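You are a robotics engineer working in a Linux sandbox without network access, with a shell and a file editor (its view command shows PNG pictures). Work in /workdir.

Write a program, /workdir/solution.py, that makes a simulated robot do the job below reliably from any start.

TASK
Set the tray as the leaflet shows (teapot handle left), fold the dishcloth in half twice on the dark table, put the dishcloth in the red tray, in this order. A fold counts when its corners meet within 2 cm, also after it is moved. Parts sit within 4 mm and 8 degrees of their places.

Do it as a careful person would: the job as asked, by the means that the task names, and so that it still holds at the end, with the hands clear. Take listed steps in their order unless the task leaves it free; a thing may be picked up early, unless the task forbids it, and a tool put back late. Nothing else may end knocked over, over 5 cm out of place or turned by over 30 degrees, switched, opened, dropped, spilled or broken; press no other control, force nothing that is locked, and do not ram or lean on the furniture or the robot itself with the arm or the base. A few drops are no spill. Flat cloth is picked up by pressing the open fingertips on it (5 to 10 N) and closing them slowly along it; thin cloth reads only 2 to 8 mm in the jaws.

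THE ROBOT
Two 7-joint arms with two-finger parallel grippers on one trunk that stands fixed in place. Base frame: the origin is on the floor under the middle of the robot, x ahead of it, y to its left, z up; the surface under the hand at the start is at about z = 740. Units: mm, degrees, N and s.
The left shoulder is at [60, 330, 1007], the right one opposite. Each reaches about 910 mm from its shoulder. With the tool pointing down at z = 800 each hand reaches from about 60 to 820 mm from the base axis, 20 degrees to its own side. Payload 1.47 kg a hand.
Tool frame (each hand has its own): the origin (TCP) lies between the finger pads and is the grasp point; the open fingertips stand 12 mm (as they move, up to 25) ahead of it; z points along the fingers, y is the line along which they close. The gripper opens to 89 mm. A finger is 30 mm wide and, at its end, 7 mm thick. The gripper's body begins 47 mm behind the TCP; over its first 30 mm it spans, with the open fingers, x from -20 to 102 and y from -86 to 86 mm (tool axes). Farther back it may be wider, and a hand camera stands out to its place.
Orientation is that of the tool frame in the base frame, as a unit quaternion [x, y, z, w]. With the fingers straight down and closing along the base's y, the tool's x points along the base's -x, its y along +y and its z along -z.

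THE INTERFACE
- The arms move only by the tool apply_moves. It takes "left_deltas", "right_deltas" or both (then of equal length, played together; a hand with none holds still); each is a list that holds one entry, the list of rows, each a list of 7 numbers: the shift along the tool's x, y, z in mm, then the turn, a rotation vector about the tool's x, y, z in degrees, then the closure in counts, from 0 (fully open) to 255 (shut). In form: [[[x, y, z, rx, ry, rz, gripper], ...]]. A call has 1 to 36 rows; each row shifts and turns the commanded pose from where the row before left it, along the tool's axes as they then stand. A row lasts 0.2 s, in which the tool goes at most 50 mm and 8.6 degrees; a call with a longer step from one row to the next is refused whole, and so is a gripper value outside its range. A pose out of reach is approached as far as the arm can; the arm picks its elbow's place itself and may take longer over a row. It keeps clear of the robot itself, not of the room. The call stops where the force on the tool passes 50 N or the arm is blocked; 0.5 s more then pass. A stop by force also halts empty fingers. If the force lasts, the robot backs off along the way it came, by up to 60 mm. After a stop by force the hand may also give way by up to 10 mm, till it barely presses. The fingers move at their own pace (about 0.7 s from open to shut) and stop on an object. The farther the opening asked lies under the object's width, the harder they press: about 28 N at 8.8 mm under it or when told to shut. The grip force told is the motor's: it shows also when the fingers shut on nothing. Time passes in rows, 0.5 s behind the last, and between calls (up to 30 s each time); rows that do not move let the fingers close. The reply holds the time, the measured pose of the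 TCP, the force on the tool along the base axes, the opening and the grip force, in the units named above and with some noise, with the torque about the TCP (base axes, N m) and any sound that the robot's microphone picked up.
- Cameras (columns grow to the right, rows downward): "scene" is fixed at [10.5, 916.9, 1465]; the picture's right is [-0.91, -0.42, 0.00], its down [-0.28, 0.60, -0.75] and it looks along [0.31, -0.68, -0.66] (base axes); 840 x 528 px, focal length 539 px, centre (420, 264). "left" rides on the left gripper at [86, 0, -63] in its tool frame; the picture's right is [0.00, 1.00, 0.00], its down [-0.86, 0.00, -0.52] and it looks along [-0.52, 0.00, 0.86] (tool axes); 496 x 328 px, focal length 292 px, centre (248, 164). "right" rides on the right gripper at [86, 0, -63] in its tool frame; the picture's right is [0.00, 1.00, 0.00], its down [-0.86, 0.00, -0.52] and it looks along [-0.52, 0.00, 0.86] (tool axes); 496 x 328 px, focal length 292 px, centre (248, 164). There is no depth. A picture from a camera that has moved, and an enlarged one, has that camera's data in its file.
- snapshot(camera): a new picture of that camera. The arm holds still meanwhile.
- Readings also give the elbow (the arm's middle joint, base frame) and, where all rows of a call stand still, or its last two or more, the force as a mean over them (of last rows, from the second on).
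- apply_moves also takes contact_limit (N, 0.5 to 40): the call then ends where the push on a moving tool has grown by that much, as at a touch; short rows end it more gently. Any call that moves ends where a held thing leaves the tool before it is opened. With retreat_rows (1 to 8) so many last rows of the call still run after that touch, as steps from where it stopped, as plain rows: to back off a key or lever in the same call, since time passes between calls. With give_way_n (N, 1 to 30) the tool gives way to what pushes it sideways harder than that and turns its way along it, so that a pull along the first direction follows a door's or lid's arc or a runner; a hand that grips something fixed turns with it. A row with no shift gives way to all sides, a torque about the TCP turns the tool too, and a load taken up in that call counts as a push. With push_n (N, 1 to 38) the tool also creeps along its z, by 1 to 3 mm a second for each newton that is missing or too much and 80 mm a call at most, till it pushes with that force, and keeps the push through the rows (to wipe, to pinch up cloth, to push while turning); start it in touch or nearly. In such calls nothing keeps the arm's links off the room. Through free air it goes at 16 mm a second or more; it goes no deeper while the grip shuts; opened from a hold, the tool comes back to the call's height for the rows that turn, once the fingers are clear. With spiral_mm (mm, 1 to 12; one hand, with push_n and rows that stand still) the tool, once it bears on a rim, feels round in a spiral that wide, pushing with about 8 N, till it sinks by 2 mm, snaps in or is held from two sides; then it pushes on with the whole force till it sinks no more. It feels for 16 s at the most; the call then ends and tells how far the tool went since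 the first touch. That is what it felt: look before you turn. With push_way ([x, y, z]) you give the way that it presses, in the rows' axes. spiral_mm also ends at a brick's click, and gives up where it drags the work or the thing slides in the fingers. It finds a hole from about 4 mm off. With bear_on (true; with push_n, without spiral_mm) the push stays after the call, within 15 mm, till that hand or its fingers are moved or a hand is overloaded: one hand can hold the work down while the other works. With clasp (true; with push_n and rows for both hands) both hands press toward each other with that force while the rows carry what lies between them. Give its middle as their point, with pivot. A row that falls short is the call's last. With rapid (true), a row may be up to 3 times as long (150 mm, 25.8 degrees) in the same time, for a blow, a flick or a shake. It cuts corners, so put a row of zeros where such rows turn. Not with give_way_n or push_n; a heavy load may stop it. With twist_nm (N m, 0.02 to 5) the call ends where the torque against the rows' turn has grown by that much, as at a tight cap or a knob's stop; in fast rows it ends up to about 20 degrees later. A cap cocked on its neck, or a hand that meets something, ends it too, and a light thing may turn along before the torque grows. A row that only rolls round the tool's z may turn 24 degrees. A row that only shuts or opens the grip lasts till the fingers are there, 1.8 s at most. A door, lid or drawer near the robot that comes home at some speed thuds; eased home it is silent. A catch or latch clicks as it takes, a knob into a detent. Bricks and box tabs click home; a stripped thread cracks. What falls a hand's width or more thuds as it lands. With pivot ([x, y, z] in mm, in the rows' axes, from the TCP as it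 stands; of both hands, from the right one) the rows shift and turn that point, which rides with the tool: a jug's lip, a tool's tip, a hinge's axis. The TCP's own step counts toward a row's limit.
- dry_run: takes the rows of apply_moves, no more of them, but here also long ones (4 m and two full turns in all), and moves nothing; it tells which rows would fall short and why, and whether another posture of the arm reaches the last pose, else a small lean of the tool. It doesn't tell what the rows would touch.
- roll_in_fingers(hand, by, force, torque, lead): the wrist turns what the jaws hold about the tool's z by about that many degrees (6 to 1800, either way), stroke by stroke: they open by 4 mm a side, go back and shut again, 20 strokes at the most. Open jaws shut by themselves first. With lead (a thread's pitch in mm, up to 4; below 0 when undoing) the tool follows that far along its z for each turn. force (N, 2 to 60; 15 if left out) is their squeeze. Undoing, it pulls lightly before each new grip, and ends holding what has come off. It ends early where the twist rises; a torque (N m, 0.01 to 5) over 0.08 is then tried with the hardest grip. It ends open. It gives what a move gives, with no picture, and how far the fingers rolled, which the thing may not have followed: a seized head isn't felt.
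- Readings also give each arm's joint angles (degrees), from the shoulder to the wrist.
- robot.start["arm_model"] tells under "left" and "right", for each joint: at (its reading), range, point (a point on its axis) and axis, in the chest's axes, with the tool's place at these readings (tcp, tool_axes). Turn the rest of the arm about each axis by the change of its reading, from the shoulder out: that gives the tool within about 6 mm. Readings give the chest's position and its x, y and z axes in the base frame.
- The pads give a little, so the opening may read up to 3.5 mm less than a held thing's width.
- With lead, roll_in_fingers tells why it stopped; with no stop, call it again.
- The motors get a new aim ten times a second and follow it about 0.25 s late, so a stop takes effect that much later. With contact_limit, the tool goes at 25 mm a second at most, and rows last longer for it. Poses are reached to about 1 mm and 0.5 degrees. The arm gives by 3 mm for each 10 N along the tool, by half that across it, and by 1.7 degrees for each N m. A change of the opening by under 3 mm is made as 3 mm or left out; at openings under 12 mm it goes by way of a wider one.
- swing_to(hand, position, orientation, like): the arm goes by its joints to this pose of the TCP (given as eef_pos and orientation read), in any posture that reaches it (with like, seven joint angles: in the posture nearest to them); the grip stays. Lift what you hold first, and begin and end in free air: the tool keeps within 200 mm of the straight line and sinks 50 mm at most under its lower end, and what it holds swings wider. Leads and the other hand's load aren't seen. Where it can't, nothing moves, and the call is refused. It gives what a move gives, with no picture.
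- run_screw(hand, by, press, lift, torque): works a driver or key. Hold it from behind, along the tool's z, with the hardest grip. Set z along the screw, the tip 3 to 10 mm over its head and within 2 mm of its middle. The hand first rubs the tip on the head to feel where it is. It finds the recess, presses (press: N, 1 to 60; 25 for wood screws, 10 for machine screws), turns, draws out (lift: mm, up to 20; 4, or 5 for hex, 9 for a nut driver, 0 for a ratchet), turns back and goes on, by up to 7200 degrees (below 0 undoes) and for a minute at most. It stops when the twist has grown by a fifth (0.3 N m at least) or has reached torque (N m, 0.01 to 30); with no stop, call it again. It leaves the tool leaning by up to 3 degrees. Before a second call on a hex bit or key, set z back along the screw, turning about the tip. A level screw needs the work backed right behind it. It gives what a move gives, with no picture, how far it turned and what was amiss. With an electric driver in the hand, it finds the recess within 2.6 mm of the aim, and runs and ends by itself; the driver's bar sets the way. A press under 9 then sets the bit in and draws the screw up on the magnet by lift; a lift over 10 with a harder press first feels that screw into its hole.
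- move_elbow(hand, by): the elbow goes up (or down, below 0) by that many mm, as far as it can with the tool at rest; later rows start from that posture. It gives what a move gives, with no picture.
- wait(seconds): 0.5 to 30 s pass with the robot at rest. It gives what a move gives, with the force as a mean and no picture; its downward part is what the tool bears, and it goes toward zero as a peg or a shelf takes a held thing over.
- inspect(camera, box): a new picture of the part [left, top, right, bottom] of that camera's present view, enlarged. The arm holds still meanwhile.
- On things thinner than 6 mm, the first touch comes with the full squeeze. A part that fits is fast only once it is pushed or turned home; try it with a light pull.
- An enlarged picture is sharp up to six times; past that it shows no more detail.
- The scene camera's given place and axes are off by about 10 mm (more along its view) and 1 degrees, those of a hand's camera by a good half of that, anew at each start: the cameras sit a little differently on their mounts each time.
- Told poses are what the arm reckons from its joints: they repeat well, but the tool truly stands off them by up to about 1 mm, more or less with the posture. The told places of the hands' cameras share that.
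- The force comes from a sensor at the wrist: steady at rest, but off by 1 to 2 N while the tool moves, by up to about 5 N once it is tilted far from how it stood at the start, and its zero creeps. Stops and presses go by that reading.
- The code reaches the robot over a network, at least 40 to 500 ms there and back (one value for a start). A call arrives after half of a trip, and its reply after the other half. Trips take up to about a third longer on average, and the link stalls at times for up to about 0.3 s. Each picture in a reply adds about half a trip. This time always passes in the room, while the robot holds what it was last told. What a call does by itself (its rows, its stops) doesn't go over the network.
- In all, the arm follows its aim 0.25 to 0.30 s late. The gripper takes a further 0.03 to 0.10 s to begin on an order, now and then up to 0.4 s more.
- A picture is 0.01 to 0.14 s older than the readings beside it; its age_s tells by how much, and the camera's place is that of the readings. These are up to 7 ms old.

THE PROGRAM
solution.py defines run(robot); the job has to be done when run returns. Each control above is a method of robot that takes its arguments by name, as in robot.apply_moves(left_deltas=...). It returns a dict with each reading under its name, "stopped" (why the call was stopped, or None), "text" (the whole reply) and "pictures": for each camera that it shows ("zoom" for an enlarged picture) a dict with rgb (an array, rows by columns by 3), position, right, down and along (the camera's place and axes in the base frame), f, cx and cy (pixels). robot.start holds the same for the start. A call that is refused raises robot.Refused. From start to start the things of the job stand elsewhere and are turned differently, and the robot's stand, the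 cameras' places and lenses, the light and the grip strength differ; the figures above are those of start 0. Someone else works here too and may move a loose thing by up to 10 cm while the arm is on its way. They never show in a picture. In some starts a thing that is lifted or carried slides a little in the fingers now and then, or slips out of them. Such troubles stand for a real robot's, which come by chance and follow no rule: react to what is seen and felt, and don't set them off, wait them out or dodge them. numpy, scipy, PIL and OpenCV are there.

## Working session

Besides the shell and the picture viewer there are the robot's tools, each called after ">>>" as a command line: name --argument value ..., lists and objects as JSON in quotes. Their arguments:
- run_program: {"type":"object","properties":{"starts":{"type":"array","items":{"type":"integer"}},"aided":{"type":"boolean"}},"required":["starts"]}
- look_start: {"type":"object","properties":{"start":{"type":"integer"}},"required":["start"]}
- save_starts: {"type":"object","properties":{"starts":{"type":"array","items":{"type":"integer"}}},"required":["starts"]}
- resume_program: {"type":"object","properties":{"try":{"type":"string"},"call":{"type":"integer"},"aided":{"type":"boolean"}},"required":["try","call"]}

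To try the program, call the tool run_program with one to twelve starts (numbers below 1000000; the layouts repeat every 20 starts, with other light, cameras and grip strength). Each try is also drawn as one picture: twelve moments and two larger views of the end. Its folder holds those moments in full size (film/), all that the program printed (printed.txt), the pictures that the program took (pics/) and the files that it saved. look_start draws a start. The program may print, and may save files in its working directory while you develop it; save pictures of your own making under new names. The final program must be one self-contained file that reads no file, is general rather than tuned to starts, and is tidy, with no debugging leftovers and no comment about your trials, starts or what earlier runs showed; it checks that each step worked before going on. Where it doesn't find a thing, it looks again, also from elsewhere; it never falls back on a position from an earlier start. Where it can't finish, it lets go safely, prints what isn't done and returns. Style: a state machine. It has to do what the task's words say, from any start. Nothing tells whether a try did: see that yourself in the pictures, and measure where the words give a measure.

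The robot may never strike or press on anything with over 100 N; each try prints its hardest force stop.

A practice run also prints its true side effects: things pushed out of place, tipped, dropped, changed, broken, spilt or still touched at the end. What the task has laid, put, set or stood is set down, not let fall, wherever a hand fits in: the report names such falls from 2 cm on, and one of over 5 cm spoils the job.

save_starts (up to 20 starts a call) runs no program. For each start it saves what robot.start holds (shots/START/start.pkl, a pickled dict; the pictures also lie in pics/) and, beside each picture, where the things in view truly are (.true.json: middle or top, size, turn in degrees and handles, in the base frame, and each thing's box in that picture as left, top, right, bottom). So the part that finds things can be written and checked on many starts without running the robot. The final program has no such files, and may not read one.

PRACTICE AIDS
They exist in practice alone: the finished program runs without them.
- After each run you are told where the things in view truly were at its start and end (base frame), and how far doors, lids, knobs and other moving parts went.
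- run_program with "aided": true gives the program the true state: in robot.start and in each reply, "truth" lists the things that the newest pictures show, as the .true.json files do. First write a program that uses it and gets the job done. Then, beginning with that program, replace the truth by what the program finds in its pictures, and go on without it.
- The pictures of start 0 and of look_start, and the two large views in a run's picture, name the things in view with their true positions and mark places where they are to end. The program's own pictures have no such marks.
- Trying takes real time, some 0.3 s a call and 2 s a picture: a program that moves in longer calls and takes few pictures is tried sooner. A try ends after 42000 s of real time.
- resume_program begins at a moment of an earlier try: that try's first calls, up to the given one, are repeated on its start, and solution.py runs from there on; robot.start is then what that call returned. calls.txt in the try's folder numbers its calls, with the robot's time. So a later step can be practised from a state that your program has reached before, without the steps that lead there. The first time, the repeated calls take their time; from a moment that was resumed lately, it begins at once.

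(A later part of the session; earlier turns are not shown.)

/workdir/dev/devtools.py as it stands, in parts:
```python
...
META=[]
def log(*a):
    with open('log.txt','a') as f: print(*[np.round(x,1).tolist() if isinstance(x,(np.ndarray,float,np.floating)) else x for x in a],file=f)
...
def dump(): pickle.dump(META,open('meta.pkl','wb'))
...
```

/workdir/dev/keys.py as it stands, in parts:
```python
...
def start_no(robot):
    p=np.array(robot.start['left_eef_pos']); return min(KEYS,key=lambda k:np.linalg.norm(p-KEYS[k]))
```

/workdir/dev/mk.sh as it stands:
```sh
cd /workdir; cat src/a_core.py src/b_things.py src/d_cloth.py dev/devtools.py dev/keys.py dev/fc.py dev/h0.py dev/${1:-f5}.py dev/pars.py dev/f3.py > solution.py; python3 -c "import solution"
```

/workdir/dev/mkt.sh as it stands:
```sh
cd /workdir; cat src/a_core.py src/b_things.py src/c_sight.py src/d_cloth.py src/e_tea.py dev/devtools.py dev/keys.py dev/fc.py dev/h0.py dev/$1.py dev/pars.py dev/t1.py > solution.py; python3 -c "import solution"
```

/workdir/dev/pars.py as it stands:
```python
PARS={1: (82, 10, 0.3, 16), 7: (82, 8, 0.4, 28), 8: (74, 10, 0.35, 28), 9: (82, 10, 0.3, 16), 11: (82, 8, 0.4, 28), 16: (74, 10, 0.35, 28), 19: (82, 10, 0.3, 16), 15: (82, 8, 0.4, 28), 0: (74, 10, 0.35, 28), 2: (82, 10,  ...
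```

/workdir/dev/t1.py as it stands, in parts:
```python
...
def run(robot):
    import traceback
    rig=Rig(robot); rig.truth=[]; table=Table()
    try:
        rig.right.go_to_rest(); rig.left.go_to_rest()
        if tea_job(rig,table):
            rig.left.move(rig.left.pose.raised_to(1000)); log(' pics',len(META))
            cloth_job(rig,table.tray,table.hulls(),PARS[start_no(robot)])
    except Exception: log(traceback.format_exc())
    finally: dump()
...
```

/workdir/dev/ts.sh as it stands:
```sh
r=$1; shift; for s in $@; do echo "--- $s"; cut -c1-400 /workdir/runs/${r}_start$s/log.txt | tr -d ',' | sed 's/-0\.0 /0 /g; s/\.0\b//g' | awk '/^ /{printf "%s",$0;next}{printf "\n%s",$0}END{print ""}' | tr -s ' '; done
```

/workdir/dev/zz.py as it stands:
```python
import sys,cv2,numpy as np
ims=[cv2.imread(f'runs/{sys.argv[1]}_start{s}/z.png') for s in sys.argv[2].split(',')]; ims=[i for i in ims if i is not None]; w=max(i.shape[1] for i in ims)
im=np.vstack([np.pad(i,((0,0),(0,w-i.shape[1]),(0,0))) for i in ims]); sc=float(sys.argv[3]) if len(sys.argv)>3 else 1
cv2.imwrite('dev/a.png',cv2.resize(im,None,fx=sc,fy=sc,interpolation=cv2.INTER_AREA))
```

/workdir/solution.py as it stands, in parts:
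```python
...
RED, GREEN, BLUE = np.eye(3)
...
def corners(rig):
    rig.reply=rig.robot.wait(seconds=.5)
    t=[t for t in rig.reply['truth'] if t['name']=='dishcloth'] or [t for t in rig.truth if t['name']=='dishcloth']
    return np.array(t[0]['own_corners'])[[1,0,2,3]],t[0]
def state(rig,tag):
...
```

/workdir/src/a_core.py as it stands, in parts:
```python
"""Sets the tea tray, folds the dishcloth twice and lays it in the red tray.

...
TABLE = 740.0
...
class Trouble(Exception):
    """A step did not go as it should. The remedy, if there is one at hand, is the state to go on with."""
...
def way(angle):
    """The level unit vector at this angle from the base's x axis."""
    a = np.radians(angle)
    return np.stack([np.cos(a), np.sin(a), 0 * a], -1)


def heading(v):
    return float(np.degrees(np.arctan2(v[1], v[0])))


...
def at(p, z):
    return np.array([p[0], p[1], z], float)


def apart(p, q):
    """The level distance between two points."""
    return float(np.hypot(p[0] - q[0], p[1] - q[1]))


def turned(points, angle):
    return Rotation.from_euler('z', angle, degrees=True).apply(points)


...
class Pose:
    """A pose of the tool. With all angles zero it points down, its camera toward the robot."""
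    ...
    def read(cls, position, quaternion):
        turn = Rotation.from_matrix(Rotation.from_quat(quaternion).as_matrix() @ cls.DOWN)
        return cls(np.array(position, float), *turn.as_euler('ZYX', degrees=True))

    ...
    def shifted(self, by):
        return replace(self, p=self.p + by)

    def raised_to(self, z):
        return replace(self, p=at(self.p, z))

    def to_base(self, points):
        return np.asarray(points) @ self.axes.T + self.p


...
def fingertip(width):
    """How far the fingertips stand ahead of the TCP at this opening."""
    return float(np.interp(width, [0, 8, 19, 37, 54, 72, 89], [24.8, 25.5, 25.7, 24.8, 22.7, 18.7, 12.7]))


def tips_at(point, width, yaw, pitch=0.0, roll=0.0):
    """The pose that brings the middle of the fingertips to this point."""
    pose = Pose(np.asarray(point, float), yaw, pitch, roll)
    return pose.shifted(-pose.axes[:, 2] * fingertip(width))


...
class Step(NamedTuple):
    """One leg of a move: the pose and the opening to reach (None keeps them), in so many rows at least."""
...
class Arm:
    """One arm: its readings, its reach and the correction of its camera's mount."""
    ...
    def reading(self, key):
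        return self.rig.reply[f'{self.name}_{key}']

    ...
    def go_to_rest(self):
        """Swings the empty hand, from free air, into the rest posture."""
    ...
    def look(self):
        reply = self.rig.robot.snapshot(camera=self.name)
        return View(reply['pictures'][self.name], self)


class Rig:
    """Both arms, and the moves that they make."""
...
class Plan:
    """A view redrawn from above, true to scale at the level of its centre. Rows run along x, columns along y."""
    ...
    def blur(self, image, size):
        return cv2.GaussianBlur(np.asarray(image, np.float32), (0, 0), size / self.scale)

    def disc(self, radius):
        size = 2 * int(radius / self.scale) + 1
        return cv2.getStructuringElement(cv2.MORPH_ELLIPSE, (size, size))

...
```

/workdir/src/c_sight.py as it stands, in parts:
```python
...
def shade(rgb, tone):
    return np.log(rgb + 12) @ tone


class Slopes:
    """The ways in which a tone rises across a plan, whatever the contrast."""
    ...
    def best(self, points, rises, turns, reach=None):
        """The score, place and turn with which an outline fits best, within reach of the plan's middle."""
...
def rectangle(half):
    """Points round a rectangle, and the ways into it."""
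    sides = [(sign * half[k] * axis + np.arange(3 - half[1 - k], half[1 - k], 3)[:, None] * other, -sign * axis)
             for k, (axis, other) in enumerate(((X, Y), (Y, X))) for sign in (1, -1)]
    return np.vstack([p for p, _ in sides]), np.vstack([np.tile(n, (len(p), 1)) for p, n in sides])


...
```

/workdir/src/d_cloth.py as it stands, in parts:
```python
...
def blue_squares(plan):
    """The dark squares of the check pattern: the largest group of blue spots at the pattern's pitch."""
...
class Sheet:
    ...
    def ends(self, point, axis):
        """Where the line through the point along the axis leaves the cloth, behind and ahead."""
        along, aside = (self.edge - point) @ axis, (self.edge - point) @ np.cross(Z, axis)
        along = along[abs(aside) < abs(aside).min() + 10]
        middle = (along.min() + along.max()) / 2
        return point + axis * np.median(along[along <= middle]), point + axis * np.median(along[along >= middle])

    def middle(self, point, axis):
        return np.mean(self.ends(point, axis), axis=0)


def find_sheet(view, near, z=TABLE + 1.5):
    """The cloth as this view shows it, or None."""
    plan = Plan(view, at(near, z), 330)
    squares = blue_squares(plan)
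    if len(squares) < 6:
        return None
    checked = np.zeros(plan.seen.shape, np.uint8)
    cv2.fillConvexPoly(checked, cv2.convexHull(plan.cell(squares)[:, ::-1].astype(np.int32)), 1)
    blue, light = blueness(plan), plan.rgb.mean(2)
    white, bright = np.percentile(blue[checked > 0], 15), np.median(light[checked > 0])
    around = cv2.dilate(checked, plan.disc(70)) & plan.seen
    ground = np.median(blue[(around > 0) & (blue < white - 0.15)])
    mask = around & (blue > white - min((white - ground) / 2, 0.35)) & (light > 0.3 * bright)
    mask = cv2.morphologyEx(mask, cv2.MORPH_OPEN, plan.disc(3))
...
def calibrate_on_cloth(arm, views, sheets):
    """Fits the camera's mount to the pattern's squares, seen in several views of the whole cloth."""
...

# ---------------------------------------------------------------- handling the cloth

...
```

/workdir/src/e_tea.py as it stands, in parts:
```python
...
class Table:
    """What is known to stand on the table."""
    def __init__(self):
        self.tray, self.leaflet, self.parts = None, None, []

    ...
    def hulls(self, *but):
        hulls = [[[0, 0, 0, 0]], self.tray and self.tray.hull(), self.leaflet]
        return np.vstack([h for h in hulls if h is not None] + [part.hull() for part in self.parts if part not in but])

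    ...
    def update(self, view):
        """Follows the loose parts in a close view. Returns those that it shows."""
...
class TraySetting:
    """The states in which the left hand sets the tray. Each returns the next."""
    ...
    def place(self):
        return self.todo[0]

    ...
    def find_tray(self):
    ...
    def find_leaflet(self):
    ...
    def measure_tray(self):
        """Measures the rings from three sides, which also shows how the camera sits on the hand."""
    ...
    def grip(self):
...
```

```bash
cd /workdir; sh dev/ts.sh 051 21 27 28 29 31 35; python3 dev/zz.py 051 21,27,28,29,31,35 0.85
```

```text
--- 21

e1 [[-8 4] [-8 5]] [177 291]
turn 0.3 start 0 0| -1 -273 -2| 6 -277 -2| bal 3 [4.1 9.6] shut -2 -7| 4 -237 5| 13 -238 -2| w 7.8 4.1 down 2 -8| 0 -40 15| 11 -41 9| open 0 -9| 0 -2 15| 12 -18 18| swept 0 -8| 1 5 8| 12 0 7|
F2 [[0 13 8] [8 3 11] [8 -4 -1]] max 20 18 h 23
T (82 10 0.3 16) bal 4 [11.5] w 10.7 up [[-1 12 10] [6 3 9] [9 -4 -1]] max 21 18 h 60 TRAY [[3 17 6] [7 2 9] [9 -3 -2]] max 22 20 h 34 pat [[4 15 7] [7 0 9] [8 -3 -2]] max 20 18 h 28 27
--- 27

e1 [[-5 1] [-12 3]] [179 283]
turn -0.6 start 0 0| 6 -274 -1| 11 -275 -2| bal 5 [6 5.7] shut 1 -5| 9 -233 2| 16 -232 -2| w 4.7 3.9 down 5 -3| 5 -44 15| 13 -44 10| open 5 -4| 4 -3 16| 13 -11 15| swept 5 -3| 4 2 11| 12 -5 8|
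F2 [[-1 7 11] [7 -2 10] [12 -2 -1]] max 19 15 h 25
T (82 10 0.3 16) bal 5 [9.9] w 8.8 up [[-3 7 11] [4 0 9] [12 -1 -1]] max 20 17 h 61 TRAY [[2 12 10] [5 -1 11] [11 -2 -1]] max 19 16 h 36 pat [[1 12 10] [4 -3 11] [10 -3 -1]] max 20 17 h 29 26
--- 28

e1 [[-7 2] [-10 4]] [176 283]
turn -0.3 start 0 0| 2 -274 -2| 9 -276 -2| bal 3 [4.3 7.2] shut 2 -8| 20 -235 0| 15 -245 -2| w 7.2 4.3 down 4 0| 15 -46 12| 9 -59 5| open 4 0| 13 -9 31| 9 -57 9| swept 4 0| 11 15 5| 10 -44 29|
F2 [[7 14 7] [5 -44 29] [10 -3 -2]] max 62 58 h 33
T (74 10 0.35 28) bal 4 [7.9] w 7.2 up [[5 16 7] [4 -20 35] [11 -2 -1]] max 45 36 h 57 TRAY [[1 8 8] [2 -1 4] [13 0 -1]] max 17 14 h 42 pat [[1 7 7] [0 -2 5] [13 0 -1]] max 16 13 h 33 27
--- 29

e1 [[-8 2] [-9 4]] [176 286]
turn -0.6 start 0 0| 5 -274 -2| 13 -276 -2| bal 3 [12.9 6.9] shut -2 -3| 7 -235 2| 15 -235 -2| w 6.9 12.9 down 1 8| 3 -42 12| 11 -42 9| open 1 8| 3 -2 15| 11 -17 20| swept 1 8| 4 1 10| 10 -7 7|
F2 [[2 -6 8] [8 -17 11] [9 -3 -2]] max 21 18 h 19
T (74 10 0.35 28) bal 5 [10.5] w 6.3 up [[2 -6 9] [9 -14 8] [10 -3 -2]] max 18 16 h 57 TRAY [[3 -4 9] [6 -20 10] [10 -2 -2]] max 23 20 h 31 pat [[3 -4 9] [6 -20 10] [10 -2 -2]] max 23 20 h 26 26
--- 31

--- 35

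e1 [[-4 2] [-12 2]] [176 281]
turn -0.9 start 0 0| 5 -274 -1| 9 -276 -2| bal 3 [7.2 7.2] shut -2 -5| 9 -232 10| 21 -233 16| w 5.2 4.3 down 1 0| 6 -42 17| 17 -42 23| open 0 0| 2 -1 17| 9 -9 8| swept 0 4| 4 15 -1| 9 3 1|
F2 [[3 9 6] [7 -1 5] [12 -3 -1]] max 16 15 h 22
T (74 10 0.35 28) bal 5 [7.6] w 5.2 up [[1 11 0] [9 12 2] [12 -3 -1]] max 17 17 h 58 TRAY [[2 13 1] [4 9 3] [11 -3 -1]] max 18 18 h 38 pat [[2 13 1] [4 10 3] [11 -2 -1]] max 17 17 h 26 27cut: /workdir/runs/051_start31/log.txt: No such file or directory
[ WARN:0@0.047] global loadsave.cpp:275 findDecoder imread_('runs/051_start31/z.png'): can't open/read file: check file path/integrity
```

View /workdir/dev/a.png

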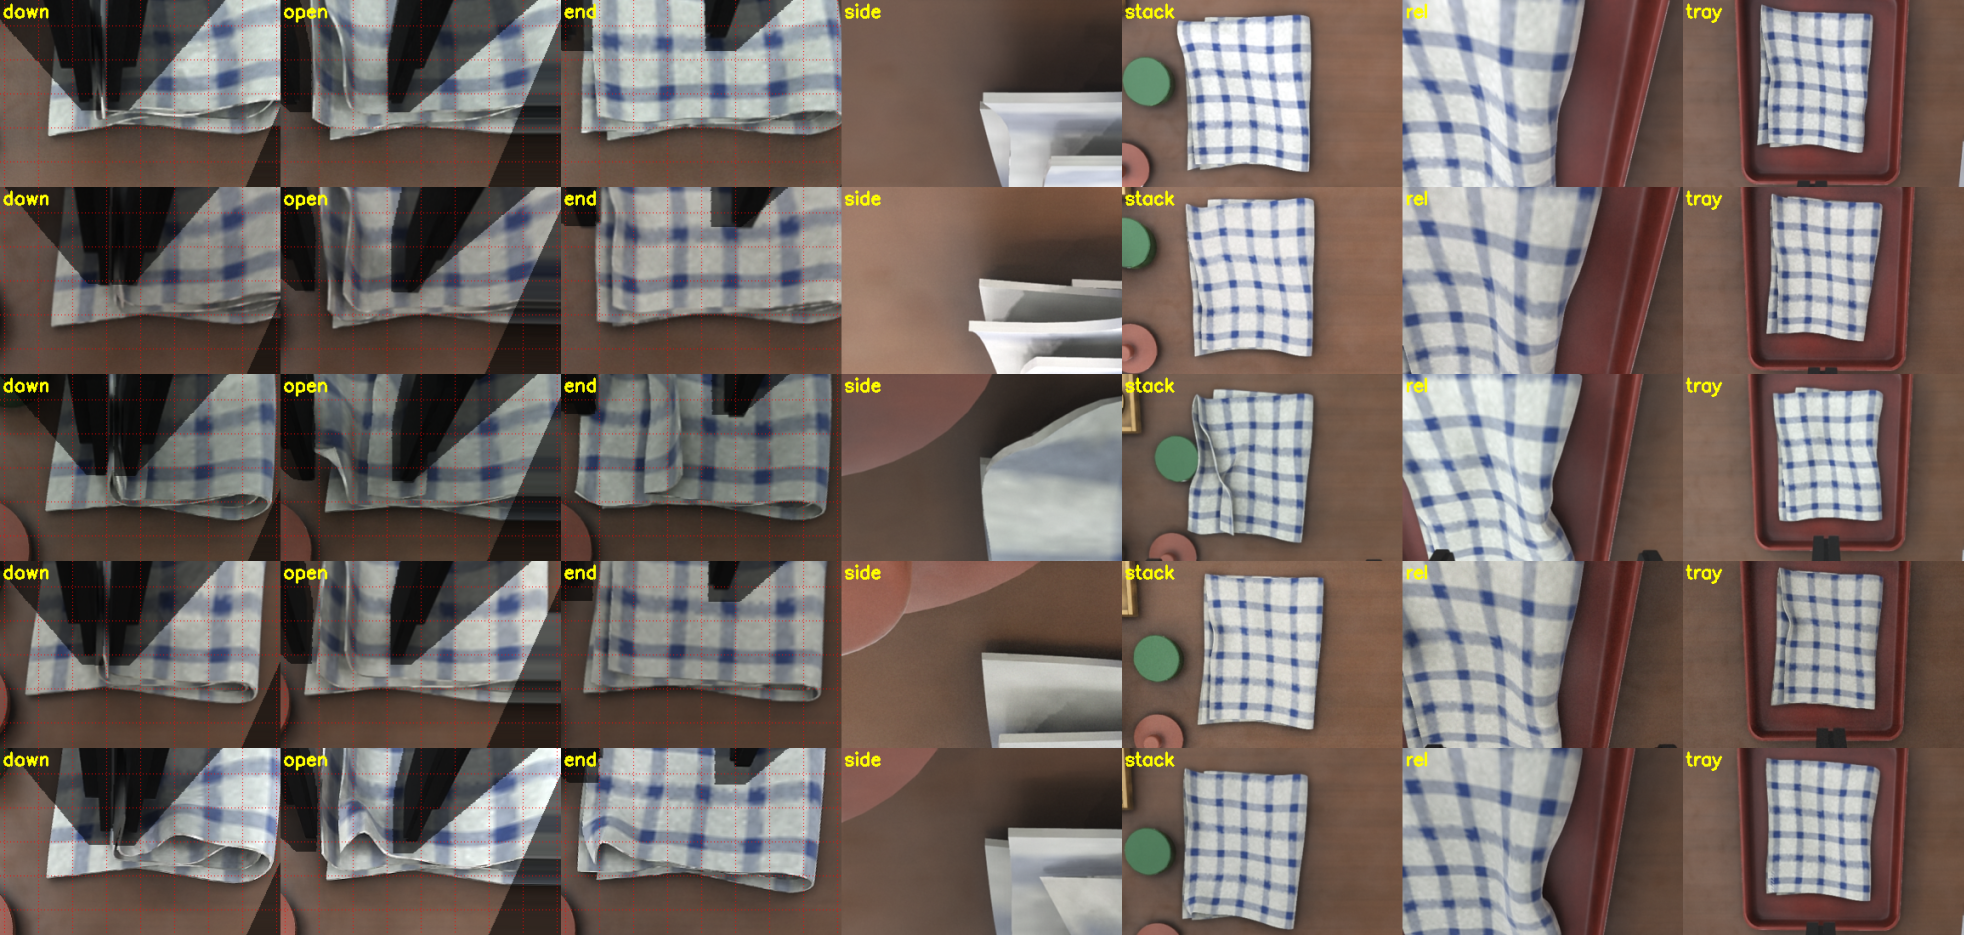

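```bash
cd /workdir && python3 - <<'E'
p='src/d_cloth.py'; s=open(p).read()
s=s[:s.index('# ---------------------------------------------------------------- handling the cloth')]
s=s.replace('''    def middle(self, point, axis):
        return np.mean(self.ends(point, axis), axis=0)
''','''    def middle(self, point, axis):
        return np.mean(self.ends(point, axis), axis=0)

    def corner(self, sx, sy):
        """The outline's corner on the side of these signs of x and y."""
        return self.edge[(self.edge @ (sx * self.x + sy * self.y)).argmax()]

    def last_square(self, sx, sy):
        """Where the top ply's last row of squares meets its last column, on the side of these signs."""
        axes = np.array([sx * self.x, sy * self.y])
        spots = (self.squares - self.centre) @ axes.T
        last = spots[spots.sum(1).argmax()]
        return self.centre + spots[np.linalg.norm(spots - last, axis=1) < 50].max(0) @ axes

    def measures(self, size, under, over):
        return bool(np.all((self.size > size - under) & (self.size < size + over)))
''')
s+='''def find_corner(view, near, x, y):
    """The cloth's corner that points along x + y, within 25 mm of near; or None."""
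    plan = Plan(view, near, 60, 0.5)
    offsets = plan.place(np.indices(plan.seen.shape).transpose(1, 2, 0)) - near
    along_x, along_y = offsets @ x, offsets @ y
    tone = plan.blur(shade(plan.rgb, 2 * BLUE - RED), 0.6)
    cloth, table = tone[plan.seen & (along_x < -12) & (along_y < -12)], tone[plan.seen & (along_x > 20)]
    if min(len(cloth), len(table)) < 200 or np.median(cloth) < np.median(table) + 0.4:
        return None
    mask = plan.seen & (tone > (np.median(cloth) + np.median(table)) / 2)
    mask = cv2.morphologyEx(mask.astype(np.uint8), cv2.MORPH_OPEN, plan.disc(1))
    labels = cv2.connectedComponents(mask)[1]
    mask = (mask > 0) & (np.bincount(labels.ravel())[labels] > 600)
    if not mask.any():
        return None
    offset = offsets[mask][(along_x + along_y)[mask].argmax()]
    return near + offset if np.linalg.norm(offset) < 25 else None


class RedTray(NamedTuple):
    centre: np.ndarray
    turn: float

    HALF, HEIGHT = np.array([120.0, 100.0]), 30.0

    def hull(self):
        rim = turned(rectangle(self.HALF - 4)[0][::3], self.turn) + self.centre
        return np.array([(x, y, 5, TABLE + self.HEIGHT) for x, y, _ in rim])

    def holds(self, points):
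        return bool(np.all(abs(turned(points - self.centre, -self.turn)[:, :2]) < self.HALF))


def find_red_tray(view, near):
    """The red tray as this view shows it, or None."""
    slopes = Slopes(Plan(view, at(near, TABLE + RedTray.HEIGHT), 400, 2.5), RED - GREEN)
    score, centre, turn = slopes.best(*rectangle(RedTray.HALF), range(-90, 90, 2))
    return RedTray(at(centre, TABLE), turn) if score > 0.5 else None


# ---------------------------------------------------------------- handling the cloth

class Hold(NamedTuple):
    """Where and how a hand holds the cloth; p is the spot under the fingertips."""
    p: np.ndarray
    yaw: float
    pitch: float = 0.0

    def moved(self, by):
        return self._replace(p=self.p + by)

    def pose(self, height, width=0.0, shift=0.0, roll=0.0):
        """The pose with the lowest edge of the fingertips this high over the table."""
        point = at(self.p + shift, TABLE + height + 15 * abs(np.sin(np.radians(self.pitch))))
        return tips_at(point, width, self.yaw, self.pitch, roll)


class Hands:
    """One hand or both, each with its hold, moving as one."""

    def __init__(self, rig, holds):
        self.rig, self.holds = rig, holds

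    def move(self, steps, **options):
        """Runs steps(arm, hold) on each arm."""
        return self.rig.move({arm: steps(arm, hold) for arm, hold in self.holds.items()}, **options)

    def must(self, steps, **options):
        stop = self.move(steps, **options)
        if stop:
            raise Trouble(f'a move at the dishcloth was stopped ({stop})')

    def shift(self, by):
        self.holds = {arm: hold.moved(by) for arm, hold in self.holds.items()}

    def press(self, force, rows):
        self.move(lambda arm, hold: [Step(rows=rows)], push_n=force, bear_on=True)

    def rise(self, by, pace=15):
        self.move(lambda arm, hold: [arm.pose.shifted(Z * by)], pace=pace, hold=1)

    def have_cloth(self, least=1.0):
        return all(least < arm.width < 16 for arm in self.holds)

    def pinch(self, opening):
        """Gathers a single ply into a ridge under each hand, shuts on it and lifts it a little."""
        self.must(lambda arm, hold: [Step(hold.pose(40, opening), opening)], hold=2)
        self.must(lambda arm, hold: [hold.pose(4, opening)], pace=8, hold=1)
        self.press(7, 3)
        widths = np.linspace(opening, 14, int((opening - 14) / 6) + 2)[1:]
        self.move(lambda arm, hold: [Step(arm.pose.shifted(Z * (fingertip(w) - fingertip(opening))), w) for w in widths]
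                  + [Step(width=0)], hold=2, push_n=7, bear_on=True)
        self.move(lambda arm, hold: [hold.pose(35)], pace=15, hold=1)


class EdgeGrip(Hands):
    """A grip on all plies of an edge, of which a plain pinch takes only the top one.

    One finger stays on the cloth at the hold. The other starts on the table beyond the edge, which lies toward out,
    and shoves the edge up into an arch between the jaws.
    """

    FORCE, OUTER_SHARE = 10.0, 0.3

    def __init__(self, rig, holds, out, opening, plies):
        super().__init__(rig, holds)
        self.out, self.opening, self.plies = out, opening, plies
        self.drop = dict.fromkeys(holds, 0.85 * plies)      # how far the outer fingertip stands below the inner

    def roll(self, arm, width):
        side = np.sign(way(self.holds[arm].yaw + 90) @ self.out)
        return float(-side * np.degrees(self.drop[arm] / (max(width, 20) + 7)))

    def over(self, arm, height):
        return self.holds[arm].pose(height, self.opening, self.out * self.opening / 2, self.roll(arm, self.opening))

    def outer_share(self, arm, unloaded):
        """The share of the hand's push that its outer finger bears."""
        force, torque = np.array([arm.reading('force'), arm.reading('ft_torque')]) - unloaded
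        torque = torque * 1000 - np.cross(arm.pose.axes[:, 2] * fingertip(arm.width), force)
        return 0.5 + torque @ np.cross(self.out, Z) / max(force[2], 1) / (arm.width + 7)

    def bear_down(self):
        """Presses the open fingers down, and rolls each hand till both its fingers bear."""
        self.must(lambda arm, hold: [Step(self.over(arm, 25), self.opening)], hold=2)
        self.must(lambda arm, hold: [self.over(arm, 2 * self.plies + 4)], pace=8, hold=3)
        unloaded = {arm: [arm.reading('force'), arm.reading('ft_torque')] for arm in self.holds}
        self.press(self.FORCE, 7)
        for _ in range(4):
            excess = {arm: self.outer_share(arm, unloaded[arm]) - self.OUTER_SHARE for arm in self.holds}
            uneven = [arm for arm in self.holds if abs(excess[arm]) >= 0.13]
            if not uneven:
                break
            before = {arm: self.roll(arm, self.opening) for arm in self.holds}
            for arm in uneven:
                self.drop[arm] -= np.clip(2 * excess[arm], -0.8, 0.8)
            self.move(lambda arm, hold: [arm.pose.rolled(self.roll(arm, self.opening) - before[arm])],
                      hold=5, push_n=self.FORCE, bear_on=True)

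    def stroke(self, widths, force):
        """Takes the jaws through these openings while the inner fingers stay where they are."""
        def step(arm, width):
            first, last = max(arm.asked, 4), max(width, 4)
            pose = arm.pose.rolled(self.roll(arm, last) - self.roll(arm, first))
            return Step(pose.shifted(arm.pose.axes[:, 2] * (fingertip(first) - fingertip(last))
                                     + self.out * (last - first) / 2), width)

        self.move(lambda arm, hold: [step(arm, width) for width in widths], hold=2, push_n=force, bear_on=True)

    def take(self):
        self.bear_down()
        last = 8 + 3 * self.plies
        self.stroke([*np.linspace(self.opening, last, int((self.opening - last) / 5) + 2)[1:], 0], self.FORCE)
        self.move(lambda arm, hold: [hold.pose(16 + 2 * self.plies)], pace=8, hold=2)

    def give_back(self):
        """Sets the edge down and spreads it out again."""
        self.move(lambda arm, hold: [hold.pose(2 * self.plies + 2)], pace=8, hold=1)
        self.press(5, 5)
        self.stroke(np.linspace(14, self.opening, int(self.opening / 6)), 5)
        self.rise(70)
'''
open(p,'w').write(s)
p='src/a_core.py'; s=open(p).read()
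s=s.replace('''    def to_base(self, points):''','''    def rolled(self, by):
        return replace(self, roll=self.roll + by)

    def to_base(self, points):''')
open(p,'w').write(s)
E
cat > src/f_fold.py <<'E'


# ---------------------------------------------------------------- folding the cloth

class ClothFolding:
    """The states in which both hands fold the dishcloth and lay it in the red tray. Each returns the next.

    The first fold hangs the cloth from its middle line and draws it out double, its open edge toward the robot.
    The second turns the right half over the left, so that all four corners lie at the near left.
    """

    HEM = 48.0              # how much of the edge is gathered for the second fold
    LANDING = 42.0          # how far beyond the fingers that edge comes to lie
    LEFT_REACH = (335, -312)    # the farthest spot at which the left hand can take an edge

    def __init__(self, rig, table, then):
        self.rig, self.left, self.right, self.table, self.then = rig, rig.left, rig.right, table, then
        self.sheet = self.flat = self.hands = self.under = None
        self.folds, self.in_tray = 0, False

    def look_at(self, target, distance, yaw):
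        return look_at(self.right, at(target, TABLE), distance, yaw, self.table.hulls())

    def measure(self, near, distance, height, yaws=(180, 120, 240)):
        """Looks at the cloth, from elsewhere if need be, till a view shows all of it."""
        for farther, yaw in enumerate(yaws):
            view = self.look_at(near, distance + 50 * farther, yaw)
            sheet = view and find_sheet(view, near, TABLE + height)
            if sheet and sheet.whole:
                self.sheet = sheet
                return sheet
            near = sheet.centre if sheet else near
        raise Trouble('the dishcloth was not seen whole')

    def travel(self, arm, goal, width):
        travel(arm, goal, self.table.hulls(), width=width)

    def withdraw_left(self):
        pose = self.left.pose
        self.left.move(pose.raised_to(max(pose.p[2], TABLE + 130)),
                       Pose(np.array([max(pose.p[0], 360), max(pose.p[1] + 200, 180), TABLE + 220]), pose.yaw))

    def find_cloth(self):
        tray = self.table.tray.centre
        for spot in ((450, tray[1] - 350), (450, tray[1] - 550), (620, tray[1] - 350), (400, tray[1] - 200)):
            view = self.look_at(spot, 500, 120)
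            self.sheet = view and find_sheet(view, spot)
            if self.sheet:
                return self.find_red_tray if self.right.calibrated else self.fit_camera
        raise Trouble('the dishcloth was not found')

    def fit_camera(self):
        """Looks at the pattern from three sides, which shows how the camera sits on the hand."""
        near = self.sheet.centre
        views = [self.look_at(near + X * ahead, distance, yaw)
                 for ahead, distance, yaw in ((0, 440, 270), (20, 480, 180), (60, 440, 90))]
        sightings = [(view, find_sheet(view, near)) for view in views if view]
        sightings = [(view, sheet) for view, sheet in sightings if sheet]
        if len(sightings) > 1:
            calibrate_on_cloth(self.right, *zip(*sightings))
        if not self.right.calibrated:
            raise Trouble("the dishcloth's pattern was not seen well")
        return self.find_red_tray

    def locate_red_tray(self):
        known, cloth = self.table.red_tray, self.sheet.centre
        for spot in [known.centre] * bool(known) + [cloth - Y * 270, cloth - Y * 400, cloth + [150, -270, 0]]:
            view = self.look_at(spot, 430, 180)
            red = view and find_red_tray(view, spot)
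            if red:
                self.table.red_tray = red
                return red
        raise Trouble('the red tray was not found')

    def find_red_tray(self):
        self.locate_red_tray()
        return self.assess

    def assess(self):
        """Tells from the cloth's size how far the folding has got."""
        sheet = self.measure(self.sheet.centre + X * 60, 440, 1.5, (90, 180, 270))
        if sheet.size.min() > 230 and (not self.flat or sheet.measures(self.flat.size, 35, 15)):
            self.flat, self.folds = self.flat or sheet, 0
            return self.take_middle
        if not self.flat:
            raise Trouble('the dishcloth does not lie open')
        if self.table.red_tray.holds(sheet.centre[None]):
            return self.check_in_tray
        return self.check_double if sheet.size[1] > 0.75 * self.flat.size[1] else self.check_stack

    def take_middle(self):
        """Pinches both ends of the middle line."""
        sheet = self.sheet
        right, left = (sheet.middle(end + sheet.y * inward, sheet.x)
                       for end, inward in zip(sheet.ends(sheet.centre, sheet.y), (22, -22)))
        yaw = heading(left - right)
        self.hands = Hands(self.rig, {self.right: Hold(right, yaw), self.left: Hold(left, yaw)})
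        for arm, hold in self.hands.holds.items():
            self.travel(arm, hold.pose(100, 46), 46)
        self.confirm_unmoved()
        self.hands.pinch(46)
        if not self.hands.have_cloth():
            raise Trouble('the fingers did not get hold of the dishcloth')
        return self.lay_double

    def confirm_unmoved(self):
        """Sees, from over the cloth, that its squares still are where they were measured."""
        squares = blue_squares(Plan(self.right.look(), self.sheet.centre, 220))
        gaps = np.linalg.norm(squares[:, None] - self.sheet.squares, axis=2)
        if not len(squares) or np.percentile(gaps.min(1), 70) > 8:
            raise Trouble('the dishcloth is not where it was')

    def lay_double(self):
        """Lifts the cloth till both halves hang, and draws them out on the table beside the red tray."""
        hands, red, length = self.hands, self.table.red_tray, self.sheet.size[0] / 2 - 27
        half = apart(*(hold.p for hold in hands.holds.values())) / 2
        x = min(red.centre[0] - 85, self.LEFT_REACH[0]) + 140
        y = max(red.hull()[:, 1].max() + 44, self.LEFT_REACH[1]) + self.sheet.size[1] / 2
        hands.holds = {self.right: Hold(at((x, y - half), TABLE), 90), self.left: Hold(at((x, y + half), TABLE), 90)}
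        run = X * (1.15 * length + 25)
        hands.must(lambda arm, hold: [arm.pose.raised_to(hold.pose(length + 15).p[2]), hold.pose(length + 15, 0, -run)],
                   pace=25, hold=4)
        hands.must(lambda arm, hold: [hold.pose(length - 15, 0, X * 40 - run), hold.pose(10)], pace=18, hold=1)
        hands.move(lambda arm, hold: [Step(width=25), Step(rows=2), arm.pose.shifted([25, 0, 12]),
                                      arm.pose.shifted([30, 0, 80])], pace=15)
        self.withdraw_left()
        self.sheet.centre = at((x - 70, y), TABLE)
        return self.check_double

    def check_double(self):
        """Halves that are out of line make the outline longer or wider than half the cloth."""
        sheet = self.measure(self.sheet.centre, 340, 3)
        self.folds = int(sheet.measures(self.flat.size / [2, 1], (8, 30), (15, 22)))
        if not self.folds:
            raise Trouble("the first fold's corners do not meet")
        return self.take_edge

    def take_edge(self):
        """Grips the right edge, the right hand by the crease and the left by the loose corners."""
        sheet, hem = self.sheet, self.HEM
        near, far = sheet.ends(sheet.centre - sheet.y * 105, sheet.x)
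        holds = {self.right: Hold(sheet.ends(far - sheet.x * 25, sheet.y)[0] + sheet.y * hem, sheet.turn + 180, -14),
                 self.left: Hold(sheet.ends(near + sheet.x * 28, sheet.y)[0] + sheet.y * hem, sheet.turn)}
        self.hands = grip = EdgeGrip(self.rig, holds, -sheet.y, hem + 5, 2)
        self.travel(self.right, grip.over(self.right, 100), grip.opening)
        self.travel(self.left, grip.over(self.left, 110).shifted(Y * 150), grip.opening)
        self.left.move(grip.over(self.left, 100))
        self.confirm_unmoved()
        grip.take()
        if not grip.have_cloth() or self.left.width < 3.3:
            grip.give_back()
            raise Trouble('the fingers did not get both plies of the dishcloth')
        return self.turn_over

    def turn_over(self):
        """Carries the edge over the left half, and follows that half's corner, which slides a little meanwhile."""
        sheet, hands = self.sheet, self.hands
        x, y, starts = sheet.x, sheet.y, hands.holds
        hands.holds = {arm: hold._replace(p=sheet.ends(hold.p, y)[1] - y * self.LANDING - x) for arm, hold in starts.items()}
        hands.must(lambda arm, hold: [starts[arm].pose(25, 0, y * 15), starts[arm].pose(48, 0, y * 45),
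                                      hold.pose(48, 0, -y * 42), hold.pose(25, 0, -y * 16), hold.pose(16, 0, -y * 9)],
                   pace=12, hold=2)
        self.under = sheet.corner(-1, 1)
        for attempt in range(3):
            corner = find_corner(self.left.look(), self.under, -x, y)
            slide = 0 * X if corner is None else corner - self.under
            if attempt and np.linalg.norm(slide) < 2:
                break
            self.under = self.under + slide
            hands.shift(slide)
            hands.must(lambda arm, hold: [hold.pose(13)], pace=6, hold=2)
        return self.smooth

    def smooth(self):
        """Opens the jaws forward and brushes the gathered edge flat with the trailing fingers, twice."""
        hands, y = self.hands, self.sheet.y
        hands.move(lambda arm, hold: [Step(hold.pose(13, w, y * (w - 4) / 2), w) for w in (14, 24, 35, 46)], pace=12, hold=2)
        hands.move(lambda arm, hold: [hold.pose(11, 46, y * 21), hold.pose(11, 46, y * 61)], pace=6, hold=1)
        hands.move(lambda arm, hold: [hold.pose(50, 46, y * 61), Step(hold.pose(50, 12, -y * 32), 12)], pace=25, hold=1)
        hands.move(lambda arm, hold: [hold.pose(13, 12, -y * 32), hold.pose(12, 12, y * 22)], pace=8, hold=1)
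        self.left.move(Step(rows=8), push_n=10, bear_on=True)
        hands.rise(60, 12)
        self.withdraw_left()
        self.sheet.centre = self.sheet.centre + y * self.sheet.size[1] / 4
        return self.check_stack

    def stagger(self):
        """The way from the top ply's corner, known by its pattern, to the corner of the whole stack."""
        flat, sheet = self.flat, self.sheet
        margin = flat.corner(1, -1) - flat.last_square(1, -1)
        top = sheet.last_square(-1, 1) - turned(margin, sheet.turn - flat.turn)
        return sheet.corner(-1, 1) - top

    def is_neat(self):
        return self.sheet.measures(self.flat.size / 2, 25, 26) and np.linalg.norm(self.stagger()) < 20

    def check_stack(self):
        self.measure(self.sheet.centre, 330, 9)
        self.folds = 1 + self.is_neat()
        return self.take_stack

    def take_stack(self):
        """Grips all four plies by the second crease while the left hand holds the corners down."""
        sheet = self.sheet
        self.locate_red_tray()
        crease, open_edge = sheet.ends(sheet.centre, sheet.y)
        hold = Hold(crease + sheet.y * 72, sheet.turn + 180, -10)
        self.hands = grip = EdgeGrip(self.rig, {self.right: hold}, -sheet.y, 82, 4)
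        self.travel(self.right, grip.over(self.right, 110), grip.opening)
        self.confirm_unmoved()
        self.right.move(grip.over(self.right, 45))
        if PIN:
            pin = Hold(sheet.ends(open_edge - sheet.y * 28, sheet.x)[0] + sheet.x * 24, sheet.turn, -20)
            self.travel(self.left, pin.pose(100, 0, Y * 120), 0)
            self.left.move(pin.pose(50), pin.pose(10), pace=20, hold=1)
            self.left.move(Step(rows=4), push_n=8, bear_on=True)
        grip.take()
        if PIN:
            self.left.move(self.left.pose.shifted(Z * 25), pace=15)
            self.withdraw_left()
        if not grip.have_cloth(4.5):
            grip.give_back()
            raise Trouble('the fingers did not get all plies of the folded dishcloth')
        return self.lay_in_tray

    def lay_in_tray(self):
        """Draws the stack over the tray's rim, lets the arch spring open and pats it flat."""
        red, arm = self.table.red_tray, self.right
        hold, y = Hold(red.centre, red.turn + 180), way(red.turn + 90)
        path = ((220, 55), (140, 62), (85, 55), (27, 38), (3, 22), (0, 18))
        self.hands.must(lambda *_: [hold.pose(height, 0, y * behind) for behind, height in path], pace=15, hold=1)
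        arm.move(*[Step(hold.pose(18, w, -y * (w - 12) / 2), w) for w in (36, 60, 85)], hold=3)
        arm.move(arm.pose.shifted(Z * 60), Step(hold.pose(60, 0, -y * 32), 0, 4), pace=15, hold=1)
        arm.move(hold.pose(16, 0, -y * 32), pace=8, hold=1)
        arm.move(Step(rows=3), push_n=4)
        self.hands.rise(70, 20)
        self.sheet.centre = red.centre
        return self.check_in_tray

    def check_in_tray(self):
        sheet = self.measure(self.sheet.centre, 330, 14)
        self.in_tray = self.table.red_tray.holds(sheet.edge)
        self.folds = min(self.folds, 1 + self.is_neat())
        return self.then

    def let_go(self):
        """Lowers cloth that is still held, opens the fingers and lifts both hands clear."""
        holding = [arm for arm in (self.left, self.right) if arm.asked < 1 < arm.width]
        if holding:
            self.rig.move({arm: [arm.pose.raised_to(TABLE + 40)] for arm in holding}, pace=5, contact_limit=8)
            self.rig.move({arm: [Step(width=40)] for arm in holding}, hold=3)
        self.rig.move({arm: [arm.pose.raised_to(max(arm.pose.p[2], TABLE + 140))] for arm in (self.left, self.right)}, pace=20)
        if self.left.pose.p[1] < 170:
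            self.withdraw_left()

    def recover(self):
        self.let_go()
        return self.find_cloth
E
python3 - <<'E'
p='/workdir/src/e_tea.py'; s=open(p).read()
s=s.replace("self.tray, self.leaflet, self.parts = None, None, []","self.tray, self.red_tray, self.leaflet, self.parts = None, None, None, []")
s=s.replace("self.tray and self.tray.hull(), self.leaflet]","self.tray and self.tray.hull(), self.red_tray and self.red_tray.hull(), self.leaflet]")
open(p,'w').write(s)
E
cat > dev/c1.py <<'E'
PIN=True
def corners(rig):
    rig.reply=rig.robot.wait(seconds=.5)
    t=[t for t in rig.reply['truth'] if t['name']=='dishcloth'] or [t for t in rig.truth if t['name']=='dishcloth']
    return np.array(t[0]['own_corners'])[[1,0,2,3]],t[0]
def rep(rig,tag):
    c,t=corners(rig); d=np.linalg.norm(c[:,None]-c,axis=2); d2=np.linalg.norm((c[:,None]-c)[...,:2],axis=2)
    log(tag,'|'.join(' '.join(str(int(round(v))) for v in q) for q in c[[0,2,3]]-c[1]),'max',int(d.max()),int(d2.max())); return c
ZS=[]
def shot(view,c,half,label):
    p=Plan(view,c,half,half/120); im=np.ascontiguousarray((p.rgb*(.4+.6*p.seen[...,None]))[::-1,::-1,::-1][:240,:240]).astype(np.uint8)
    cv2.putText(im,label,(3,18),0,.6,(0,255,255),2); ZS.append(im); cv2.imwrite('z.png',np.hstack(ZS))
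LAST={}
_look2=Arm.look
def look2(self,label=''):
    import inspect as I
    LAST[self.name]=v=_look2(self,label or I.stack()[1].function); return v
Arm.look=look2
_fc=find_corner
def find_corner(view,near,x,y):
    c=_fc(view,near,x,y); t=corners(view.arm.rig)[0]
    log(' cor',None if c is None else ((c-near)[:2].round().tolist(),(c-t[1])[:2].round().tolist())); return c
def cloth_job(rig,table,par):
    globals().update(par); log('PAR',par)
    job=ClothFolding(rig,table,None); state=job.find_cloth; fails=0; L,R=rig.left,rig.right
    L.go_to_rest()
    while state:
        n=state.__name__
        try: state=state()
        except Trouble as e:
            fails+=1; log('TROUBLE',n,e,'pic',len(META),L.width,R.width,job.sheet and job.sheet.size); shot(LAST['right'],job.sheet.centre,200,n)
            if fails>2: break
            state=e.remedy or job.recover; continue
        if n=='assess': log(' flat',job.sheet.size.round(),'mg',(job.flat.corner(1,-1)-job.flat.last_square(1,-1))[:2].round(),'red',table.red_tray.centre[:2].round(),table.red_tray.turn)
        if n=='check_double': c,_=corners(rig); log(' e1',(c[:2]-c[2:]).astype(int)[:,:2].tolist(),job.sheet.size.round())
        if n in('take_edge','take_stack'): log('w',L.width,R.width)
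        if n=='turn_over': c=rep(rig,' down'); shot(LAST['left'],at(c[1]-Y*45+X*30,745),75,'down')
        if n in('check_stack','check_in_tray','nudge'):
            c=rep(rig,n[-5:].upper()); s=job.sheet; log(' size',s.size.round(),'stag',job.stagger()[:2].round(),'toperr',(s.corner(-1,1)-job.stagger()-c[2])[:2].round(),job.folds,int(job.in_tray)); shot(LAST['right'],s.centre,125,n[-5:])
E
cat > dev/c2.py <<'E'
TC={0:(530,0),4:(530,0),6:(530,0),14:(530,0),17:(530,0),1:(630,0),16:(630,0),19:(630,0),2:(630,-100),5:(630,-100),13:(630,-100),18:(630,-100),3:(580,-50),7:(630,50),11:(630,50),8:(580,50),9:(580,0),10:(530,100),12:(530,50),15:(580,100)}
def run(robot):
    import traceback
    rig=Rig(robot); rig.truth=[]; table=Table()
    try:
        rig.right.go_to_rest(); rig.left.go_to_rest()
        tea=TraySetting(rig,table,None); tea.find_tray(); tea.find_leaflet(); tea.measure_tray()
        table.leaflet=np.vstack([table.leaflet,[[table.tray.centre[0]-150,table.tray.centre[1]-60,130,815]]])
        cloth_job(rig,table,PARS[start_no(robot)])
    except Exception: log(traceback.format_exc())
    finally: dump()
E
sed -i 's/cloth_job(rig,table.tray,table.hulls(),PARS/cloth_job(rig,table,PARS/' dev/t1.py
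echo 'cd /workdir; cat src/[a-f]_*.py dev/devtools.py dev/keys.py dev/c1.py dev/pars.py dev/c2.py > solution.py; python3 -c "import solution"' > dev/mk.sh
echo 'cd /workdir; cat src/[a-f]_*.py dev/devtools.py dev/keys.py dev/c1.py dev/pars.py dev/t1.py > solution.py; python3 -c "import solution"' > dev/mkt.sh
echo "PARS={k:dict(PIN=k in (1,8,11)) for k in range(20)}" > dev/pars.py; sh dev/mk.sh
```

```text
(no output)
```

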